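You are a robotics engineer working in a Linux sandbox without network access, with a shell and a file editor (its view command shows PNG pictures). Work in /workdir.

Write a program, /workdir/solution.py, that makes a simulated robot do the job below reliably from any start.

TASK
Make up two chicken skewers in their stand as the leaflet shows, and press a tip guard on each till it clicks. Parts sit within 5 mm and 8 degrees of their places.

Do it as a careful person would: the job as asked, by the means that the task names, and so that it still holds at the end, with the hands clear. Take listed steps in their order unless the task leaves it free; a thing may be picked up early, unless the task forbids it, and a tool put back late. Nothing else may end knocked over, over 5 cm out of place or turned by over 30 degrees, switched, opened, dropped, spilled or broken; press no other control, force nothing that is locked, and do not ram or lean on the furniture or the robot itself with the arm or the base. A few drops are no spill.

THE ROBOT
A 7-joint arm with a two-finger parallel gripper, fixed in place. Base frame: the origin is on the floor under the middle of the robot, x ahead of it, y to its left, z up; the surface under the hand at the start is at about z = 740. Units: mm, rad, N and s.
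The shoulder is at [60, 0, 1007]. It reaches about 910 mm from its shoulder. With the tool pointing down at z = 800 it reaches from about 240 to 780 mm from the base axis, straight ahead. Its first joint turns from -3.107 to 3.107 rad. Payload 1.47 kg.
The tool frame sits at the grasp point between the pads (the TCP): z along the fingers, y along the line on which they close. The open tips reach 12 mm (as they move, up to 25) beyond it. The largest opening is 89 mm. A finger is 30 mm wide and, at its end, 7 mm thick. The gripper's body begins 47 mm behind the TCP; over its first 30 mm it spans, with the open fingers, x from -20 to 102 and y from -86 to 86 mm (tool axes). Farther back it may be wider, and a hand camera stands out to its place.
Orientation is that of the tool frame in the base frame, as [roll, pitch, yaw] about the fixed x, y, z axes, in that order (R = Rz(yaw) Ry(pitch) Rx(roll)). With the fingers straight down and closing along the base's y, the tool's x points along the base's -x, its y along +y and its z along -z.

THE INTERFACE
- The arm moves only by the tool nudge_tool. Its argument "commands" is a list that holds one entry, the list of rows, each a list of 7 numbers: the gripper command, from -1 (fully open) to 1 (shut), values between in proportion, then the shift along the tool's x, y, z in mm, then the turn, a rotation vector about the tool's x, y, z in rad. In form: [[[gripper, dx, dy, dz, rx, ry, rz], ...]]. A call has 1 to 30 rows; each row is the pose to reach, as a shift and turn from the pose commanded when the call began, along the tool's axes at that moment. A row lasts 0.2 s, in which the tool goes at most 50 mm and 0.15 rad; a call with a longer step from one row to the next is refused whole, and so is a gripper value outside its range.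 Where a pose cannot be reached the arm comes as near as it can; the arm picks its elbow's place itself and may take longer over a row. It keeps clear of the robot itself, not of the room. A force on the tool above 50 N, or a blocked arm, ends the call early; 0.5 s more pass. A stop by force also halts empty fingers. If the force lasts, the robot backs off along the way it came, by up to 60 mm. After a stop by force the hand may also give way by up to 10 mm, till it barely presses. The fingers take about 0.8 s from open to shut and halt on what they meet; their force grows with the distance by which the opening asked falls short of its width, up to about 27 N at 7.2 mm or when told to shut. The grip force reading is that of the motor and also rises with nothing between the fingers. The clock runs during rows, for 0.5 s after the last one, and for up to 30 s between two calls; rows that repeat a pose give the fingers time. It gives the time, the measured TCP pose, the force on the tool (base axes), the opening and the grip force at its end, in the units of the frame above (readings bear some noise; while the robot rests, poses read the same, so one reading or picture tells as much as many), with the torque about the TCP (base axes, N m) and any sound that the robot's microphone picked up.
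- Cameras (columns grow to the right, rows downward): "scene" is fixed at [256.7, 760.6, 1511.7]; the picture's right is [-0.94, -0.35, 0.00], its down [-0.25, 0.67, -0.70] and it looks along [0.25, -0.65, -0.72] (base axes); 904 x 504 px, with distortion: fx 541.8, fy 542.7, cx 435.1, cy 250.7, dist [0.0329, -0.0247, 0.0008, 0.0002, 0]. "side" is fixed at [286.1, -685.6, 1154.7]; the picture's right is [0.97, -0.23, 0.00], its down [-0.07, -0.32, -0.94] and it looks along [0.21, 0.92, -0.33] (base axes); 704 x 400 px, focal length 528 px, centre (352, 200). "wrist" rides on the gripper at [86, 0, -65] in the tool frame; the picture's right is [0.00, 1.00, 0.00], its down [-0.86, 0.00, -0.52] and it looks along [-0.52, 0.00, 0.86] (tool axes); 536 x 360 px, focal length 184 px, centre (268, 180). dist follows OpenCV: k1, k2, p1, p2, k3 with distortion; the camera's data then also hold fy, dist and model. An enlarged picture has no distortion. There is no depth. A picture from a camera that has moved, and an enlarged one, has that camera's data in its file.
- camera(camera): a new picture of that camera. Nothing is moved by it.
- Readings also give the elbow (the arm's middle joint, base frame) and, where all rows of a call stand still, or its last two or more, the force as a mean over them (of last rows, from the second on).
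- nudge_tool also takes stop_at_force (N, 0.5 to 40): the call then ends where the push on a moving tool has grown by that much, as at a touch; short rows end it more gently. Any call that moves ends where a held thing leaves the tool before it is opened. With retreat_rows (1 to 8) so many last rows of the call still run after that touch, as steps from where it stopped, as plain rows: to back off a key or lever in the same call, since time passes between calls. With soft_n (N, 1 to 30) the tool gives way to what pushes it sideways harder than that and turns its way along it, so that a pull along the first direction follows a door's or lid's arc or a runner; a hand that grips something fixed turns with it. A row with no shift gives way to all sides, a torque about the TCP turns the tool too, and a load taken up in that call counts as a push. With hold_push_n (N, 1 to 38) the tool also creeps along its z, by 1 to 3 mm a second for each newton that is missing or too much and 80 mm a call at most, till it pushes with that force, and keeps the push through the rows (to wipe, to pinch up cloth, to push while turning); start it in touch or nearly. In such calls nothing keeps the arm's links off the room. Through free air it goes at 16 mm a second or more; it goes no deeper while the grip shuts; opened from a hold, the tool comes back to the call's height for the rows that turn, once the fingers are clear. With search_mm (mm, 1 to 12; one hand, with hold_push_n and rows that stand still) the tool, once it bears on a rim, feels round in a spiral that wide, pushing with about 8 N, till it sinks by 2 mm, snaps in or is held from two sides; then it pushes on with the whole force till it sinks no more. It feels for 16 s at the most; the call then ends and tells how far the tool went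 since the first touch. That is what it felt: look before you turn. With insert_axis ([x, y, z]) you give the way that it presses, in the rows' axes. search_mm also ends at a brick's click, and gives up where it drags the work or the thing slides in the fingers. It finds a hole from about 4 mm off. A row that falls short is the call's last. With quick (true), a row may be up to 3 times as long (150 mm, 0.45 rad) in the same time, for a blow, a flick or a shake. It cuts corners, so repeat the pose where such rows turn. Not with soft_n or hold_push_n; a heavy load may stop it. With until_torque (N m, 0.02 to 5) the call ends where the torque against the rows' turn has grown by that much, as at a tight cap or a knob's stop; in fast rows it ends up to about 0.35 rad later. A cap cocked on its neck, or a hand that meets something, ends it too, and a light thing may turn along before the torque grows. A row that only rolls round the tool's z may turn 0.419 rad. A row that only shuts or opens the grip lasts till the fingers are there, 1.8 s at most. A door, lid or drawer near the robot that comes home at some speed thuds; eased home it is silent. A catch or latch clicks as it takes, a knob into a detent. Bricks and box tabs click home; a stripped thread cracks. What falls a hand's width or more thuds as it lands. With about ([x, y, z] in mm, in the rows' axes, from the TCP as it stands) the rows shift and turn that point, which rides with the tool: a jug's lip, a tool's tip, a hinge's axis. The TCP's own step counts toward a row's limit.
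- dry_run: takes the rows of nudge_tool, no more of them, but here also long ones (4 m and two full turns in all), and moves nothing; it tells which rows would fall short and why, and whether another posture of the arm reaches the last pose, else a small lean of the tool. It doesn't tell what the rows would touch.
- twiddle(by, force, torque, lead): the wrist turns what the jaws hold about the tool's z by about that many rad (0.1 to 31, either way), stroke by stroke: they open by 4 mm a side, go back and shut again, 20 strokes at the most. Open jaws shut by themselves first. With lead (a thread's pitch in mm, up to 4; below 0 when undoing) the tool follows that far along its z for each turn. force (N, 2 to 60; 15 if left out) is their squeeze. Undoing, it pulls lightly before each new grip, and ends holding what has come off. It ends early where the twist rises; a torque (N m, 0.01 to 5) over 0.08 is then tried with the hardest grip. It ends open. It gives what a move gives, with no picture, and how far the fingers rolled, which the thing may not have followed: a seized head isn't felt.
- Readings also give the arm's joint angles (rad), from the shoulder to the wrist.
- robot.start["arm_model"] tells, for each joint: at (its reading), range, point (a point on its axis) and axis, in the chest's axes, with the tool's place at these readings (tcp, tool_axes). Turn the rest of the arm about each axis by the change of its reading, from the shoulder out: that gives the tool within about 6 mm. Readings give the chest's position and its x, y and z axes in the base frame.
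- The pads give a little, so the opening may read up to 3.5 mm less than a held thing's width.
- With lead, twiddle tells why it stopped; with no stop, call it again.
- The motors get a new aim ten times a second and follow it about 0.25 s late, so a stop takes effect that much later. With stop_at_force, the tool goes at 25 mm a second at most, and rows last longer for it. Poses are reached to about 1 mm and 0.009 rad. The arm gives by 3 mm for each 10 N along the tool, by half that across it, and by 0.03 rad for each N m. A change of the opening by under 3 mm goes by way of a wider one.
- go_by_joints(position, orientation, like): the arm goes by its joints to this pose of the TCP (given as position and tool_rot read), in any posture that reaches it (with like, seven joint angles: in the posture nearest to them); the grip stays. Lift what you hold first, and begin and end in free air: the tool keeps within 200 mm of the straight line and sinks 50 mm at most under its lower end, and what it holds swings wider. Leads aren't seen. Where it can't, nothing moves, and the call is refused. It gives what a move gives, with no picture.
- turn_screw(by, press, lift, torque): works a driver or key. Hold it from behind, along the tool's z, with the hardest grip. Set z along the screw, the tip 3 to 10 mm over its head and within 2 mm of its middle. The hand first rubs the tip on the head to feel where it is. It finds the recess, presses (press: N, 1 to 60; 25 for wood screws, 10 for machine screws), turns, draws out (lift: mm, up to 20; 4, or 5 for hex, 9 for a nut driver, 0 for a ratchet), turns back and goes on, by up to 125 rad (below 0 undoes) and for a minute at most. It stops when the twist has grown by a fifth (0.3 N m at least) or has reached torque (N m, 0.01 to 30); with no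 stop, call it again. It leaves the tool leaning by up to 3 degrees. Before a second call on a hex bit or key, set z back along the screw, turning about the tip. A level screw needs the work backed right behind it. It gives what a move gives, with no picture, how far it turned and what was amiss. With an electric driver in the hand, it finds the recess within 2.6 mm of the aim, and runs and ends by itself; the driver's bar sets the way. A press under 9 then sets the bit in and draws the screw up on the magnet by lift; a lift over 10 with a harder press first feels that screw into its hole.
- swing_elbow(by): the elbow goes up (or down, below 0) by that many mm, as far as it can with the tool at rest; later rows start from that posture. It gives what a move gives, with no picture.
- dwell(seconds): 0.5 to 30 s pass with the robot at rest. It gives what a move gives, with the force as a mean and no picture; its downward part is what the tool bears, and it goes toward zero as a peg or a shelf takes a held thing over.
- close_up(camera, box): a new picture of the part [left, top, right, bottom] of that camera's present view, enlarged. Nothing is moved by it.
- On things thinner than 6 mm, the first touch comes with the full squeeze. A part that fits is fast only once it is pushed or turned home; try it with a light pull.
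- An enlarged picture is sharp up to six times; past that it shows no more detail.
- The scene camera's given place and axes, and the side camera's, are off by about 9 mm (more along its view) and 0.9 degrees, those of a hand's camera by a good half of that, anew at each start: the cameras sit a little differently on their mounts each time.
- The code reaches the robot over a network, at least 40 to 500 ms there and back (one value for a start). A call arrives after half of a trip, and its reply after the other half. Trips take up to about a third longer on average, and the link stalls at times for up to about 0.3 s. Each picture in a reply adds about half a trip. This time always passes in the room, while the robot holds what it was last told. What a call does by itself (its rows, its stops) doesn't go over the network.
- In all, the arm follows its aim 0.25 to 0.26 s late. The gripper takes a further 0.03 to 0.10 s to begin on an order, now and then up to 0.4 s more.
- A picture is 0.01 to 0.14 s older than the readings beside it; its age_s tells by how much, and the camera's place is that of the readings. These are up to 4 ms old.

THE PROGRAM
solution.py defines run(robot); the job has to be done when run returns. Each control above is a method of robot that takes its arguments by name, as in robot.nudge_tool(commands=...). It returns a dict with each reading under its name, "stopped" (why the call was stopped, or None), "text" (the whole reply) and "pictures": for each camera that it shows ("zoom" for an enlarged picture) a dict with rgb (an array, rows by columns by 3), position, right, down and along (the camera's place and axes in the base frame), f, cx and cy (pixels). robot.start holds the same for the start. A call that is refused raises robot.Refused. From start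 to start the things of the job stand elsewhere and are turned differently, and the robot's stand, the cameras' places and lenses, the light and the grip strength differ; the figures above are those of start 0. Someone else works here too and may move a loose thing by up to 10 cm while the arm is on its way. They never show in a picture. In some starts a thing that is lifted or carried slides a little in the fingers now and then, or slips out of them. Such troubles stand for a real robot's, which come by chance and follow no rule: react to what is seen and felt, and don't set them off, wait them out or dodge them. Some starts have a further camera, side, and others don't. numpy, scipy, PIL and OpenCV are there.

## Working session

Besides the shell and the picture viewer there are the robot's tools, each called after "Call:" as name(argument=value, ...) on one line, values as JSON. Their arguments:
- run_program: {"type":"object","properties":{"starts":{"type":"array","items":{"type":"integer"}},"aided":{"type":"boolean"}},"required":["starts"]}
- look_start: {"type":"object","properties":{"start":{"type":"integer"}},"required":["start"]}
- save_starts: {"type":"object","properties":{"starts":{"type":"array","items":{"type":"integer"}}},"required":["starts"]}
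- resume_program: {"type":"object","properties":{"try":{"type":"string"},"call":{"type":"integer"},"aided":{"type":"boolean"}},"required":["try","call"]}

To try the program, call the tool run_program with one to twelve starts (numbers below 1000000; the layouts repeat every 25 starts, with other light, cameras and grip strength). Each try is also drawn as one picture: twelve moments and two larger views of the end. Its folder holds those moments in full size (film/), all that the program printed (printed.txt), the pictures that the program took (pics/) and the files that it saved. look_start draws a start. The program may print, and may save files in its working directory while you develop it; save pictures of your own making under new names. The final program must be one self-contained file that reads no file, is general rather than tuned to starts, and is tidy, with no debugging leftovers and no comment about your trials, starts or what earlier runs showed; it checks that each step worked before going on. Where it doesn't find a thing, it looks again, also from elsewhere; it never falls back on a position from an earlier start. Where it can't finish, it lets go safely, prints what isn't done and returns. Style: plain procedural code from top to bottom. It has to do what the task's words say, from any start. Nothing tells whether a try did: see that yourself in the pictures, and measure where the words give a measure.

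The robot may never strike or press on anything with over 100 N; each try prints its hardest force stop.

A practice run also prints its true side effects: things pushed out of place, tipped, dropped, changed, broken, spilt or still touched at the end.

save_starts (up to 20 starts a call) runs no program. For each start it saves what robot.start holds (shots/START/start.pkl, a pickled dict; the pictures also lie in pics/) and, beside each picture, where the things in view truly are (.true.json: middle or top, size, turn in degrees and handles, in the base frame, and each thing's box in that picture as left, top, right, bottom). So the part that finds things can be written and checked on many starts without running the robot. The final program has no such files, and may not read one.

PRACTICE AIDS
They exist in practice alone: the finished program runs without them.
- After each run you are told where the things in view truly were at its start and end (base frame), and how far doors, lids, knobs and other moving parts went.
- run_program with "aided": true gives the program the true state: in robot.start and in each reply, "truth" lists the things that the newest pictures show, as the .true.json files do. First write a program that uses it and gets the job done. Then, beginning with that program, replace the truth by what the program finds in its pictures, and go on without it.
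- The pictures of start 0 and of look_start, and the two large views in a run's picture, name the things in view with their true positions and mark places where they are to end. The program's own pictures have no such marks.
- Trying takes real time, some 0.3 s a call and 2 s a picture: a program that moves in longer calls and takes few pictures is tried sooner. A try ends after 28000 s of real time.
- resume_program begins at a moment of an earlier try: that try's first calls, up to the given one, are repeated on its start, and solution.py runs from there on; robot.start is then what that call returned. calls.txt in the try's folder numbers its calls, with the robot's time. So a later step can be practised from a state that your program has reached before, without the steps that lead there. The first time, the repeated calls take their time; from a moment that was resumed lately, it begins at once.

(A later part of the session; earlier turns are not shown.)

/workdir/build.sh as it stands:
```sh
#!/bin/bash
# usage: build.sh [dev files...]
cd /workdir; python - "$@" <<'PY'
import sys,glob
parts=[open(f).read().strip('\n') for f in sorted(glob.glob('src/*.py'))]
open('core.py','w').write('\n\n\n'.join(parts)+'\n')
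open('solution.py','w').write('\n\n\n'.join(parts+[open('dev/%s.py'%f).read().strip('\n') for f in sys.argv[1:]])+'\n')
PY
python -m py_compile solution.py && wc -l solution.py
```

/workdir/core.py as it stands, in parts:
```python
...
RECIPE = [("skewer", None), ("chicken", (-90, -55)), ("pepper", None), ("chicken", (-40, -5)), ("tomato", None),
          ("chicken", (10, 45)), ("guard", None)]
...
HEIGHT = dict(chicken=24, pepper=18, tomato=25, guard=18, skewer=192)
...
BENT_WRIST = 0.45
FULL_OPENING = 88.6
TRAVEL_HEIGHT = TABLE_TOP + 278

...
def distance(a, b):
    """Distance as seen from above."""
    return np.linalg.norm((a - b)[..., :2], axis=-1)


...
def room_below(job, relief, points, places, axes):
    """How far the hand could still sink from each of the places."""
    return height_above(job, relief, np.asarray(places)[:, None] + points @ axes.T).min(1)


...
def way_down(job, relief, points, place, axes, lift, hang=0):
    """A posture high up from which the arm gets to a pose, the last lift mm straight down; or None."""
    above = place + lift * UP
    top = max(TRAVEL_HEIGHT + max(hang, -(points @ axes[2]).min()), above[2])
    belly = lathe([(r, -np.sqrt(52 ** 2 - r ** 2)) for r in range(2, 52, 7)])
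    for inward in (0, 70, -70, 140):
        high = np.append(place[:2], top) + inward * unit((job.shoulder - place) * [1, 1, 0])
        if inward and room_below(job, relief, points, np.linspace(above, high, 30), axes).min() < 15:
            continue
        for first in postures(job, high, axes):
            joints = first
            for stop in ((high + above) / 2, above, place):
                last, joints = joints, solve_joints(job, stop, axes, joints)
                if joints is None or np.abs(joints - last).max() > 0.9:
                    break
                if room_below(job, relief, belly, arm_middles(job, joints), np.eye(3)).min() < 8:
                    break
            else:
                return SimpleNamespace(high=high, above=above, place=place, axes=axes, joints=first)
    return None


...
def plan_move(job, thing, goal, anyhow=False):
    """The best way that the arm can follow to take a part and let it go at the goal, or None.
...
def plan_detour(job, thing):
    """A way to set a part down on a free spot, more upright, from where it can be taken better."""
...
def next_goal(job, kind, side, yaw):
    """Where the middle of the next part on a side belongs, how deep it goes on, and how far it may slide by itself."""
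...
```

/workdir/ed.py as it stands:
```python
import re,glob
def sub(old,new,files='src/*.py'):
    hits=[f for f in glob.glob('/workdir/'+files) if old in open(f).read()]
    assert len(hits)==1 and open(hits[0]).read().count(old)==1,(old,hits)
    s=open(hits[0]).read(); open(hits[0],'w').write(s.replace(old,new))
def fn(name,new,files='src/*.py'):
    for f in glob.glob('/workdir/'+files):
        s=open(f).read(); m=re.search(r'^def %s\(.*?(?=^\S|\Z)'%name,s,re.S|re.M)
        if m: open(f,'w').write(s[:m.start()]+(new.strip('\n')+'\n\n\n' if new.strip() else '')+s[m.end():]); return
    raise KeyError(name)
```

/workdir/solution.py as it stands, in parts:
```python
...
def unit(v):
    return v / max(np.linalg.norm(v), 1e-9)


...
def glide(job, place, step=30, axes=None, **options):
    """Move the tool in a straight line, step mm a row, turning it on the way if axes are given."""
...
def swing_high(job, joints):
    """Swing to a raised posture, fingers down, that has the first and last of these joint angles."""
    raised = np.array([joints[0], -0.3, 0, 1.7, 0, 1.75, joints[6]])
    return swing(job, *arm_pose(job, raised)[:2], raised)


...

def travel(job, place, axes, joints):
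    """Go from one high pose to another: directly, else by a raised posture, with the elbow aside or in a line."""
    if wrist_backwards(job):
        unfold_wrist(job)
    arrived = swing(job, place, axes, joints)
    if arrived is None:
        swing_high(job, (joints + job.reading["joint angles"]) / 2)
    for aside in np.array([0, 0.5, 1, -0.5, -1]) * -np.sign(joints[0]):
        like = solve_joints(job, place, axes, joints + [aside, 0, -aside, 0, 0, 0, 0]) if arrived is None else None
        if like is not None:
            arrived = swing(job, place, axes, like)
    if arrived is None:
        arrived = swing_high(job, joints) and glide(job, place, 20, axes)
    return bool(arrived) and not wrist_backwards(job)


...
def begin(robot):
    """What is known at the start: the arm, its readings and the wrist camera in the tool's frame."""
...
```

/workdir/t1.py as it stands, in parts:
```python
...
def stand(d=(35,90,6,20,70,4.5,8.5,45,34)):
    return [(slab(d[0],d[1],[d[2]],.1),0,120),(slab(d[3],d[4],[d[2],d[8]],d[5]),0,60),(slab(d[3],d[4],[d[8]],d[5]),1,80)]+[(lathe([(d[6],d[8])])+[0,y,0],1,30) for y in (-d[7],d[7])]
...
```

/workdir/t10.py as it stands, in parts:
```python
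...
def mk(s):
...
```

```bash
cd /workdir && cat > t51.py <<'E'
from t10 import *
for s in map(int,sys.argv[1:]):
    job=mk(s); out=[]; t0=time.time(); tot=0
    for k,yaws in RECIPE:
        for i in (0,1):
            goal=next_goal(job,k,i,yaws and yaws[i]); plan=None
            for th in sorted([t for t in job.things if t.kind==k],key=lambda t:distance(t.place,job.stand[0]+60*job.stand[1][:,0])):
                th.pose=th.true; p=plan_move(job,th,goal)
                if not p and distance(th.place,job.stand[0])<150:
                    p=plan_detour(job,th); out.append(('DETOUR' if p else 'NONE')+k)
                    if p: plan=p; break
                if p and (not plan or p.cost<plan.cost): plan=p
                if plan and plan.cost<3.2: break
            if not plan: out.append('NOPLAN'+k)
            else:
                th=plan.thing; tot+=plan.cost
                for nm,w in (('T',plan.take),('L',plan.leave)):
                    inw=distance(w.place,job.shoulder)-distance(w.high,job.shoulder); r=distance(w.high,job.shoulder)
                    if abs(inw)>1 or r<300 or abs(w.joints[2])>.3: out.append('%s%s[in%.0f r%.0f q3 %.1f q2 %.1f c%.1f]'%(nm,k[:2],inw,r,w.joints[2],w.joints[1],plan.cost))
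            job.things=[t for t in job.things if t is not th]
            job.filled[i]=31 if k=='skewer' else 165-goal.depth+HEIGHT[k]
    print(s,'%.0fs'%(time.time()-t0),'tot%.1f'%tot,' '.join(out),flush=True)
E
./build.sh; export OMP_NUM_THREADS=1 OPENBLAS_NUM_THREADS=1; python t51.py $(seq 0 12) > a1.txt & python t51.py $(seq 13 24) > a2.txt; wait; cat a1.txt a2.txt
```

```text
1192 solution.py
0 45s tot11.9 Tch[in70 r549 q3 -0.1 q2 0.7 c2.0] Tpe[in-70 r674 q3 -0.0 q2 0.3 c2.7]
1 54s tot8.7 Tsk[in0 r518 q3 -0.4 q2 0.4 c0.1] Tch[in-70 r678 q3 -0.4 q2 0.3 c2.9] DETOURchicken Tch[in70 r617 q3 -0.1 q2 0.5 c0.0] Tch[in0 r366 q3 0.5 q2 -0.6 c1.2] Tto[in70 r568 q3 -0.0 q2 0.5 c0.1] Tch[in70 r699 q3 -0.2 q2 0.7 c0.7] Tgu[in0 r639 q3 0.5 q2 0.7 c0.2]
2 43s tot8.2 Tsk[in-70 r468 q3 -0.7 q2 0.4 c0.2] Tsk[in0 r404 q3 0.5 q2 -0.1 c0.1] Lsk[in0 r470 q3 -0.3 q2 -0.2 c0.1] Tpe[in70 r453 q3 0.4 q2 -0.5 c1.1] Tpe[in0 r294 q3 -0.2 q2 -0.5 c1.1] Tch[in70 r535 q3 0.0 q2 0.6 c1.5] Lch[in140 r380 q3 -0.6 q2 -0.8 c1.5] Tgu[in140 r308 q3 0.7 q2 -1.1 c0.4]
3 44s tot8.8 Tsk[in70 r481 q3 -0.1 q2 0.4 c0.2] DETOURchicken DETOURchicken Tpe[in70 r283 q3 0.3 q2 -1.3 c0.9] Tch[in140 r312 q3 -0.7 q2 -1.2 c1.2] Tto[in0 r378 q3 0.5 q2 -0.4 c0.0]
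4 36s tot8.8 Lsk[in0 r430 q3 -0.4 q2 -0.1 c0.1] Lch[in140 r323 q3 0.6 q2 -1.2 c1.4] Lch[in140 r284 q3 0.2 q2 -1.2 c1.5] Lpe[in0 r429 q3 -0.3 q2 -0.2 c1.2] Tch[in-70 r640 q3 0.2 q2 0.2 c0.8] Tto[in0 r297 q3 -0.4 q2 -0.7 c1.0] Tch[in0 r283 q3 0.1 q2 -0.7 c0.0] Tgu[in0 r218 q3 0.4 q2 -1.0 c0.5]
5 63s tot13.2 Tsk[in0 r549 q3 -0.4 q2 0.5 c0.2] DETOURchicken Tch[in70 r611 q3 -0.1 q2 0.5 c0.0] Tch[in-70 r650 q3 -0.0 q2 0.2 c2.0] Tpe[in140 r326 q3 0.6 q2 -1.2 c1.1] Tch[in70 r653 q3 0.0 q2 0.5 c0.1]
6 39s tot12.1 Tch[in70 r462 q3 -0.1 q2 0.4 c1.4] Tch[in0 r383 q3 -0.6 q2 -0.4 c0.0] Tch[in70 r351 q3 -0.7 q2 -0.6 c0.1] Tgu[in0 r257 q3 0.0 q2 -0.8 c1.2]
7 49s tot8.4 DETOURchicken Tch[in70 r595 q3 -0.1 q2 0.6 c0.3] Tch[in0 r448 q3 -0.4 q2 -0.5 c1.3] Tch[in70 r654 q3 0.1 q2 0.6 c0.1]
8 38s tot10.0 Tsk[in70 r481 q3 -0.1 q2 0.4 c0.2] Tch[in70 r588 q3 0.1 q2 0.7 c1.3] Tpe[in0 r464 q3 0.7 q2 -0.5 c1.1] Tch[in70 r587 q3 0.0 q2 0.6 c1.6] Tch[in-70 r585 q3 0.0 q2 0.0 c0.8] Tch[in70 r666 q3 -0.1 q2 0.7 c0.1] Tgu[in0 r353 q3 -0.4 q2 -0.5 c0.5]
9 37s tot8.1 Tsk[in-70 r472 q3 -0.5 q2 0.2 c0.1] Lsk[in0 r447 q3 -0.4 q2 -0.2 c0.1] Tch[in70 r532 q3 0.1 q2 0.7 c1.4] Tto[in70 r308 q3 0.5 q2 -0.9 c0.1] Tto[in0 r307 q3 0.3 q2 -0.6 c0.0] Tgu[in0 r216 q3 0.4 q2 -1.0 c1.2]
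10 38s tot8.7 Lch[in70 r351 q3 0.6 q2 -1.0 c1.4] Tch[in70 r279 q3 0.0 q2 -1.0 c1.3] Tch[in0 r257 q3 0.0 q2 -0.9 c1.0] Lch[in0 r405 q3 -0.4 q2 -0.7 c1.0] Tto[in0 r257 q3 0.0 q2 -0.8 c0.0] Tgu[in70 r238 q3 -0.2 q2 -0.9 c0.2] Tgu[in0 r219 q3 0.2 q2 -1.0 c1.2]
11 43s tot9.1 DETOURchicken Tpe[in0 r446 q3 -0.6 q2 -0.6 c1.1] Lch[in70 r474 q3 -0.0 q2 0.4 c1.2] Tgu[in70 r598 q3 0.2 q2 0.4 c0.2]
12 41s tot10.5 Tsk[in70 r481 q3 -0.1 q2 0.4 c0.2] Tch[in0 r693 q3 -0.5 q2 0.5 c2.8] Tch[in70 r617 q3 0.1 q2 0.6 c2.9] Lch[in0 r535 q3 0.3 q2 -0.2 c1.0]
13 50s tot8.5 Tsk[in0 r518 q3 -0.4 q2 0.4 c0.1] DETOURchicken Tch[in70 r589 q3 -0.0 q2 0.7 c1.1] Tpe[in70 r286 q3 -0.3 q2 -1.2 c0.9] Tch[in70 r627 q3 -0.2 q2 0.4 c1.5]
14 46s tot11.9 Tch[in140 r335 q3 0.6 q2 -1.1 c2.0] Tpe[in70 r265 q3 -0.3 q2 -1.4 c1.5] Tch[in70 r541 q3 -0.0 q2 0.7 c2.3] Tch[in70 r459 q3 0.5 q2 -0.5 c0.9] Tto[in70 r621 q3 -0.1 q2 0.6 c0.0]
15 48s tot10.3 Tsk[in70 r481 q3 -0.1 q2 0.4 c0.2] Tpe[in70 r312 q3 -0.3 q2 -1.1 c1.1] Tpe[in70 r263 q3 0.3 q2 -1.3 c1.2] Tch[in70 r666 q3 -0.1 q2 0.7 c0.1] Tgu[in0 r381 q3 0.3 q2 -0.4 c1.2]
16 38s tot9.4 Tpe[in70 r262 q3 0.3 q2 -1.4 c1.1] Tch[in0 r275 q3 -0.1 q2 -0.7 c0.9] Tch[in0 r266 q3 0.1 q2 -0.8 c0.6]
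17 37s tot9.8 Lsk[in0 r430 q3 -0.4 q2 -0.1 c0.1] Tch[in70 r528 q3 0.0 q2 0.5 c1.3] Lch[in140 r285 q3 0.2 q2 -1.2 c2.5] Tto[in140 r384 q3 -0.6 q2 -0.4 c0.0]
18 67s tot9.6 Tsk[in70 r499 q3 -0.5 q2 0.5 c0.2] Tsk[in70 r510 q3 -0.1 q2 0.6 c0.2] DETOURchicken Tch[in70 r673 q3 -0.1 q2 0.7 c0.1] Tch[in-70 r652 q3 0.0 q2 0.2 c2.0] Lch[in70 r545 q3 0.0 q2 0.4 c2.0] Tpe[in70 r325 q3 0.6 q2 -0.8 c1.0] Tpe[in0 r479 q3 -0.6 q2 -0.4 c1.1] Tgu[in70 r642 q3 0.1 q2 0.7 c0.2]
19 41s tot7.8 Tsk[in-70 r471 q3 -0.5 q2 0.2 c0.1] Lsk[in0 r447 q3 -0.4 q2 -0.2 c0.1] Tch[in70 r507 q3 -0.0 q2 0.5 c1.3] Tch[in140 r259 q3 0.6 q2 -1.5 c0.9] Tch[in70 r630 q3 -0.1 q2 0.6 c0.0] Tgu[in0 r248 q3 -0.2 q2 -0.8 c0.2]
20 40s tot9.9 Lsk[in0 r425 q3 0.4 q2 -0.5 c0.1] Lch[in140 r323 q3 0.6 q2 -1.2 c1.4] Tch[in70 r314 q3 0.7 q2 -1.2 c1.3] Tpe[in0 r284 q3 -0.1 q2 -0.8 c1.1] Tto[in140 r379 q3 -0.6 q2 -0.4 c1.0] Tch[in70 r591 q3 -0.0 q2 0.4 c0.0] Tgu[in0 r290 q3 0.4 q2 -0.7 c0.2] Tgu[in0 r248 q3 -0.0 q2 -0.8 c0.2]
21 36s tot10.0 Tsk[in-70 r475 q3 -0.3 q2 0.4 c0.2] Lsk[in0 r447 q3 -0.4 q2 -0.2 c0.1] Tpe[in70 r459 q3 0.3 q2 0.4 c1.1] Tpe[in0 r309 q3 -0.6 q2 -0.2 c1.1] Lch[in140 r350 q3 0.4 q2 -0.8 c1.5] Tch[in70 r403 q3 -0.5 q2 -0.3 c0.0] Tgu[in70 r249 q3 -0.4 q2 -0.9 c0.5]
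22 39s tot9.5 Tsk[in-70 r520 q3 -0.4 q2 0.4 c0.1] Tpe[in-70 r636 q3 0.2 q2 0.2 c1.0] Tto[in0 r575 q3 0.3 q2 0.4 c0.2]
23 41s tot7.2 Lsk[in0 r453 q3 0.3 q2 -0.1 c0.1] Lsk[in0 r402 q3 -0.4 q2 -0.4 c0.1] Tpe[in0 r229 q3 -0.2 q2 -0.8 c1.1] Tch[in70 r479 q3 0.0 q2 0.5 c0.9] Tto[in0 r276 q3 -0.4 q2 -0.8 c0.0] Tgu[in140 r181 q3 -0.2 q2 -1.1 c0.2] Tgu[in0 r293 q3 -0.4 q2 -0.7 c0.2]
24 43s tot8.9 Lsk[in0 r418 q3 -0.3 q2 -0.1 c0.2] Tpe[in70 r451 q3 0.3 q2 -0.5 c1.1] Tto[in0 r297 q3 0.2 q2 -0.6 c0.0] Tgu[in0 r252 q3 0.1 q2 -0.8 c0.2]
```

```bash
cd /workdir && python - <<'E'
from ed import *
sub('''        if inward and room_below(job, relief, points, np.linspace(above, high, 30), axes).min() < 15:
            continue
''','''        if inward > 0 and distance(high, job.shoulder) < EASY_REACH:
            continue
        if inward and room_below(job, relief, points, np.linspace(above, high, 30), axes).min() < 15:
            continue
''')
sub('''FULL_OPENING = 88.6
''','''EASY_REACH = 400  # from the shoulder; nearer in, the raised arm gets in its own way
FULL_OPENING = 88.6
''')
E
./build.sh; export OMP_NUM_THREADS=1 OPENBLAS_NUM_THREADS=1; python t51.py $(seq 0 12) > b1.txt & python t51.py $(seq 13 24) > b2.txt; wait; cat b1.txt b2.txt | sed -E 's/ [TL][a-z]+\[in(0|70|-70) r[3-7][0-9][0-9] q3 -?0.[0-5] [^]]*\]//g'
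```

```text
1195 solution.py
Still running in the background as job /tmp/bash_jobs.1000/705c2227df95 (pid 9311).
```

```bash
cat /tmp/bash_jobs.1000/705c2227df95/stdout
```

```text
1195 solution.py
0 38s tot11.9
1 53s tot8.7 DETOURchicken
2 42s tot8.3 Tsk[in-70 r468 q3 -0.7 q2 0.4 c0.2] Tpe[in0 r294 q3 -0.2 q2 -0.5 c1.1]
3 49s tot9.4 DETOURchicken DETOURchicken
4 39s tot9.9 Tto[in0 r297 q3 -0.4 q2 -0.7 c1.0] Tch[in0 r283 q3 0.1 q2 -0.7 c0.0] Tgu[in0 r218 q3 0.4 q2 -1.0 c0.5]
5 63s tot13.2 DETOURchicken
6 40s tot12.2 Tch[in0 r383 q3 -0.6 q2 -0.4 c0.0] Tgu[in0 r257 q3 0.0 q2 -0.8 c1.2]
7 53s tot8.4 DETOURchicken
8 45s tot10.0 Tpe[in0 r464 q3 0.7 q2 -0.5 c1.1]
9 41s tot8.1 Tgu[in0 r216 q3 0.4 q2 -1.0 c1.2]
10 39s tot9.3 Tch[in0 r257 q3 0.0 q2 -0.9 c1.0] Tto[in0 r257 q3 0.0 q2 -0.8 c0.0] Tgu[in0 r219 q3 0.2 q2 -1.0 c1.2]
11 44s tot9.1 DETOURchicken Tpe[in0 r446 q3 -0.6 q2 -0.6 c1.1]
12 43s tot10.5
13 45s tot8.6 DETOURchicken
14 43s tot12.2
15 42s tot10.9
16 40s tot9.4 Tch[in0 r275 q3 -0.1 q2 -0.7 c0.9] Tch[in0 r266 q3 0.1 q2 -0.8 c0.6]
17 41s tot10.3
18 68s tot9.6 DETOURchicken Tpe[in0 r479 q3 -0.6 q2 -0.4 c1.1]
19 40s tot7.9 Tgu[in0 r248 q3 -0.2 q2 -0.8 c0.2]
20 43s tot10.7 Tpe[in0 r284 q3 -0.1 q2 -0.8 c1.1] Tto[in70 r446 q3 -0.7 q2 -0.3 c1.1] Tgu[in0 r290 q3 0.4 q2 -0.7 c0.2] Tgu[in0 r248 q3 -0.0 q2 -0.8 c0.2]
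21 40s tot10.1 Tpe[in0 r309 q3 -0.6 q2 -0.2 c1.1]
22 42s tot9.5
23 42s tot7.2 Tpe[in0 r229 q3 -0.2 q2 -0.8 c1.1] Tto[in0 r276 q3 -0.4 q2 -0.8 c0.0] Tgu[in0 r293 q3 -0.4 q2 -0.7 c0.2]
24 42s tot8.9 Tto[in0 r297 q3 0.2 q2 -0.6 c0.0] Tgu[in0 r252 q3 0.1 q2 -0.8 c0.2]
```

```bash
cd /workdir && python - <<'E'
from ed import *
sub('''def travel(job, place, axes, joints):''','''def stretch_out(job):
    """Draw a hand that is cramped against the arm straight away from the shoulder, keeping its height."""
    lack = EASY_REACH + 50 - distance(job.place, job.shoulder)
    if lack > 0:
        glide(job, job.place + lack * unit((job.place - job.shoulder) * [1, 1, 0]), 20)


def travel(job, place, axes, joints):''')
sub('''    if arrived is None:
        swing_high(job, (joints + job.reading["joint angles"]) / 2)
''','''    if arrived is None and swing_high(job, (joints + job.reading["joint angles"]) / 2) is None:
        stretch_out(job)
''')
E
./build.sh; cat >> solution.py <<'E'


def run(robot):
    job = begin(robot); job.opening = 0
    axes = np.array([[0.492, -0.866, -0.087], [-0.853, -0.5, 0.15], [-0.174, -0., -0.985]])
    axes = Rotation.from_matrix(axes).as_matrix()
    print(travel(job, np.array([471.9, 241.7, 1047.]), axes, np.array([0.489, -0.001, -0.041, 1.818, 0.179, 1.341, 1.452])))
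    print(job.reading["text"][:330])
E
```

```text
1202 solution.py
```

Call:
resume_program(try="037_start202", call=571)

```text
start 202: the program crashed; ended at 1049 s after 0 calls; force stops 0; side effects: skewer tip0 is still touched; picture: runs/039_start202/film.png
truly, at the start (base frame, mm): steel skewer middle [441.0, -30.0, 771.0], turned -90.0 degrees; chicken cube middle [450.0, 452.0, 770.0], turned 171.0 degrees; green pepper ring middle [307.0, 155.0, 763.0], turned -40.0 degrees; chicken cube middle [542.0, 246.0, 766.0], turned -118.0 degrees; cherry tomato middle [313.0, 233.0, 766.0], turned 86.0 degrees; chicken cube middle [335.0, 366.0, 766.0], turned -34.0 degrees; steel skewer middle [441.0, -90.0, 771.0], turned -90.0 degrees; chicken cube middle [558.0, 357.0, 766.0], turned -53.0 degrees; green pepper ring middle [583.0, 94.0, 763.0], turned -137.0 degrees; chicken cube middle [334.0, 441.0, 766.0], turned 24.0 degrees; cherry tomato middle [368.0, 311.0, 766.0], turned -84.0 degrees; chicken cube middle [302.0, 517.0, 766.0], turned -151.0 degrees; tip guard middle [410.0, 285.0, 763.0], turned 9.0 degrees; tip guard middle [561.0, 193.0, 763.0], turned -107.0 degrees; steel vegetable tray middle [480.0, 90.0, 760.0], turned -90.0 degrees; skewer stand middle [470.0, 290.0, 771.0], turned -90.0 degrees
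truly, at the end (base frame, mm): steel skewer middle [470.0, 335.0, 857.0], turned 16.0 degrees; chicken cube middle [470.0, 335.0, 873.0], turned -40.0 degrees; green pepper ring middle [470.0, 246.0, 852.0], turned -72.0 degrees; chicken cube middle [470.0, 335.0, 831.0], turned -91.0 degrees; cherry tomato middle [469.0, 246.0, 897.0], turned -63.0 degrees; chicken cube middle [469.0, 246.0, 873.0], turned -5.0 degrees; steel skewer middle [470.0, 245.0, 857.0], turned -11.0 degrees; chicken cube middle [470.0, 245.0, 831.0], turned -55.0 degrees; green pepper ring middle [470.0, 334.0, 852.0], turned 143.0 degrees; chicken cube middle [470.0, 336.0, 922.0], turned 10.0 degrees; cherry tomato middle [470.0, 336.0, 897.0], turned 36.0 degrees; chicken cube middle [470.0, 245.0, 922.0], turned 45.0 degrees; tip guard middle [300.0, 198.0, 1023.0], turned 8.0 degrees; tip guard middle [470.0, 335.0, 951.0], turned 88.0 degrees; skewer stand middle [470.0, 290.0, 771.0], turned -90.0 degrees; long green board middle [450.0, 290.0, 756.0], turned -90.0 degrees
Traceback (most recent call last):
  File "solution.py", line 1206, in run
    job = begin(robot); job.opening = 0
  File "solution.py", line 1176, in begin
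    lens = make_view(robot.start["pictures"]["wrist"], [np.zeros(3), np.eye(3)])
                     ~~~~~~~~~~~~~~~~~~~~~~~^^^^^^^^^
KeyError: 'wrist'
```

```bash
cd /workdir && sed -i 's/    job = begin(robot); job.opening = 0/    robot.start["pictures"] = robot.camera(camera="wrist")["pictures"]; job = begin(robot); job.opening = 0/' solution.py && tail -n 7 solution.py | cut -c1-150
```

```text
def run(robot):
    robot.start["pictures"] = robot.camera(camera="wrist")["pictures"]; job = begin(robot); job.opening = 0
    axes = np.array([[0.492, -0.866, -0.087], [-0.853, -0.5, 0.15], [-0.174, -0., -0.985]])
    axes = Rotation.from_matrix(axes).as_matrix()
    print(travel(job, np.array([471.9, 241.7, 1047.]), axes, np.array([0.489, -0.001, -0.041, 1.818, 0.179, 1.341, 1.452])))
    print(job.reading["text"][:330])
```

Call:
resume_program(try="037_start202", call=571)

```text
start 202: the program ran to its end; ended at 1058 s after 5 calls; force stops 0; side effects: none; picture: runs/040_start202/film.png
truly, at the start (base frame, mm): steel skewer middle [441.0, -30.0, 771.0], turned -90.0 degrees; chicken cube middle [450.0, 452.0, 770.0], turned 171.0 degrees; green pepper ring middle [307.0, 155.0, 763.0], turned -40.0 degrees; chicken cube middle [542.0, 246.0, 766.0], turned -118.0 degrees; cherry tomato middle [313.0, 233.0, 766.0], turned 86.0 degrees; chicken cube middle [335.0, 366.0, 766.0], turned -34.0 degrees; steel skewer middle [441.0, -90.0, 771.0], turned -90.0 degrees; chicken cube middle [558.0, 357.0, 766.0], turned -53.0 degrees; green pepper ring middle [583.0, 94.0, 763.0], turned -137.0 degrees; chicken cube middle [334.0, 441.0, 766.0], turned 24.0 degrees; cherry tomato middle [368.0, 311.0, 766.0], turned -84.0 degrees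; chicken cube middle [302.0, 517.0, 766.0], turned -151.0 degrees; tip guard middle [410.0, 285.0, 763.0], turned 9.0 degrees; tip guard middle [561.0, 193.0, 763.0], turned -107.0 degrees; steel vegetable tray middle [480.0, 90.0, 760.0], turned -90.0 degrees; skewer stand middle [470.0, 290.0, 771.0], turned -90.0 degrees
truly, at the end (base frame, mm): steel skewer middle [470.0, 335.0, 857.0], turned 16.0 degrees; chicken cube middle [470.0, 335.0, 873.0], turned -40.0 degrees; green pepper ring middle [470.0, 246.0, 852.0], turned -72.0 degrees; chicken cube middle [470.0, 335.0, 831.0], turned -91.0 degrees; cherry tomato middle [469.0, 246.0, 897.0], turned -63.0 degrees; chicken cube middle [469.0, 246.0, 873.0], turned -5.0 degrees; steel skewer middle [470.0, 245.0, 857.0], turned -11.0 degrees; chicken cube middle [470.0, 245.0, 831.0], turned -55.0 degrees; green pepper ring middle [470.0, 334.0, 852.0], turned 143.0 degrees; chicken cube middle [470.0, 336.0, 922.0], turned 10.0 degrees; cherry tomato middle [470.0, 336.0, 897.0], turned 36.0 degrees; chicken cube middle [470.0, 245.0, 922.0], turned 45.0 degrees; tip guard middle [362.0, 248.0, 763.0], turned -1.0 degrees; tip guard middle [470.0, 335.0, 951.0], turned 88.0 degrees; skewer stand middle [470.0, 290.0, 771.0], turned -90.0 degrees; long green board middle [450.0, 290.0, 756.0], turned -90.0 degrees
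True
clock: 1057.7
position: [472.1, 242.1, 1047.1]
tool_rot: [3.138, 0.175, -1.051]
wrist_force: [-0.2, -0.3, -0.4]
torque: [-0.02, 0.02, 0.02]
finger_gap: 0.0
grasp_force: 19.7
joint angles: [0.387, 0.002, 0.059, 1.813, 0.178, 1.346, 1.457]
elbow: [106.0, 22.9, 1302.6]
chest position: [-0.1, -0.0, 1007.3]
chest axes: [[1.0, 0.0, 0.
```

```bash
cd /workdir && cat >> solution.py <<'E'


_note = note
def note(job, reply, *a):
    print(reply["text"].replace("\n", " | ")[:420] if "like" not in reply else "", reply["stopped"])
    return _note(job, reply, *a)
E
```

```text
(no output)
```

Call:
resume_program(try="037_start202", call=571)

```text
start 202: the program ran to its end; ended at 1057 s after 5 calls; force stops 0; side effects: skewer tip0 is still touched; picture: runs/041_start202/film.png
truly, at the start (base frame, mm): steel skewer middle [441.0, -30.0, 771.0], turned -90.0 degrees; chicken cube middle [450.0, 452.0, 770.0], turned 171.0 degrees; green pepper ring middle [307.0, 155.0, 763.0], turned -40.0 degrees; chicken cube middle [542.0, 246.0, 766.0], turned -118.0 degrees; cherry tomato middle [313.0, 233.0, 766.0], turned 86.0 degrees; chicken cube middle [335.0, 366.0, 766.0], turned -34.0 degrees; steel skewer middle [441.0, -90.0, 771.0], turned -90.0 degrees; chicken cube middle [558.0, 357.0, 766.0], turned -53.0 degrees; green pepper ring middle [583.0, 94.0, 763.0], turned -137.0 degrees; chicken cube middle [334.0, 441.0, 766.0], turned 24.0 degrees; cherry tomato middle [368.0, 311.0, 766.0], turned -84.0 degrees; chicken cube middle [302.0, 517.0, 766.0], turned -151.0 degrees; tip guard middle [410.0, 285.0, 763.0], turned 9.0 degrees; tip guard middle [561.0, 193.0, 763.0], turned -107.0 degrees; steel vegetable tray middle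 [480.0, 90.0, 760.0], turned -90.0 degrees; skewer stand middle [470.0, 290.0, 771.0], turned -90.0 degrees
truly, at the end (base frame, mm): steel skewer middle [470.0, 335.0, 857.0], turned 16.0 degrees; chicken cube middle [470.0, 335.0, 873.0], turned -40.0 degrees; green pepper ring middle [470.0, 246.0, 852.0], turned -72.0 degrees; chicken cube middle [470.0, 335.0, 831.0], turned -91.0 degrees; cherry tomato middle [469.0, 246.0, 897.0], turned -63.0 degrees; chicken cube middle [469.0, 246.0, 873.0], turned -5.0 degrees; steel skewer middle [470.0, 245.0, 857.0], turned -11.0 degrees; chicken cube middle [470.0, 245.0, 831.0], turned -55.0 degrees; green pepper ring middle [470.0, 334.0, 852.0], turned 143.0 degrees; chicken cube middle [470.0, 336.0, 922.0], turned 10.0 degrees; cherry tomato middle [470.0, 336.0, 897.0], turned 36.0 degrees; chicken cube middle [470.0, 245.0, 922.0], turned 45.0 degrees; tip guard middle [471.0, 245.0, 1025.0], turned 113.0 degrees; tip guard middle [470.0, 335.0, 951.0], turned 88.0 degrees; skewer stand middle [470.0, 290.0, 771.0], turned -90.0 degrees; long green board middle [450.0, 290.0, 756.0], turned -90.0 degrees
clock: 1048.6 | position: [297.2, 197.2, 1044.5] | tool_rot: [-3.141, 0.174, -2.882] | wrist_force: [-0.4, 0.1, -1.1] | torque: [-0.02, 0.0, 0.01] | finger_gap: 14.8 | grasp_force: 24.0 | joint angles: [-1.075, -1.646, 0.656, 2.342, 1.021, 2.103, 2.473] | elbow: [-55.6, 274.7, 1026.0] | joints allow a turn about the tool's z of: [0.873, 0.0] | chest position: [-0.2, -0.0, 1007.3] | chest axes: [[1.0, 0.0, 0.0001], [0 None
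clock: 1052.3 | position: [407.3, 287.7, 1045.8] | tool_rot: [-3.138, 0.175, -2.882] | wrist_force: [-0.1, 0.0, -0.6] | torque: [0.01, 0.0, 0.03] | finger_gap: 14.8 | grasp_force: 23.6 | joint angles: [-1.292, -1.515, 0.869, 1.965, 1.29, 2.026, 2.674] | elbow: [18.2, 290.0, 1059.5] | joints allow a turn about the tool's z of: [0.349, -2.269] | chest position: [-0.1, 0.1, 1007.3] | chest axes: [[1.0, 0.0, 0.0], [0.0,  None
clock: 1056.6 | position: [471.9, 242.3, 1046.4] | tool_rot: [-3.138, 0.175, -1.047] | wrist_force: [0.1, -0.2, -0.3] | torque: [-0.02, -0.02, 0.02] | finger_gap: 14.8 | grasp_force: 24.3 | joint angles: [0.346, -0.003, 0.103, 1.824, 0.18, 1.333, 1.452] | elbow: [107.1, 20.0, 1299.9] | chest position: [-0.1, -0.0, 1007.3] | chest axes: [[1.0, 0.0, 0.0], [0.0, 1.0, 0.0], [0.0, 0.0, 1.0]] None
True
clock: 1056.6
position: [471.9, 242.3, 1046.4]
tool_rot: [-3.138, 0.175, -1.047]
wrist_force: [0.1, -0.2, -0.3]
torque: [-0.02, -0.02, 0.02]
finger_gap: 14.8
grasp_force: 24.3
joint angles: [0.346, -0.003, 0.103, 1.824, 0.18, 1.333, 1.452]
elbow: [107.1, 20.0, 1299.9]
chest position: [-0.1, -0.0, 1007.3]
chest axes: [[1.0, 0.0,
```

```bash
cd /workdir && ./build.sh && cp solution.py final_v2.py && diff final_v1.py final_v2.py; awk 'length>120' solution.py | wc -l
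```

```text
1202 solution.py
50a51
> EASY_REACH = 400  # from the shoulder; nearer in, the raised arm gets in its own way
332a334,340
> def stretch_out(job):
>     """Draw a hand that is cramped against the arm straight away from the shoulder, keeping its height."""
>     lack = EASY_REACH + 50 - distance(job.place, job.shoulder)
>     if lack > 0:
>         glide(job, job.place + lack * unit((job.place - job.shoulder) * [1, 1, 0]), 20)
> 
> 
338,339c346,347
<     if arrived is None:
<         swing_high(job, (joints + job.reading["joint angles"]) / 2)
---
>     if arrived is None and swing_high(job, (joints + job.reading["joint angles"]) / 2) is None:
>         stretch_out(job)
818a827,828
>         if inward > 0 and distance(high, job.shoulder) < EASY_REACH:
>             continue
0
```

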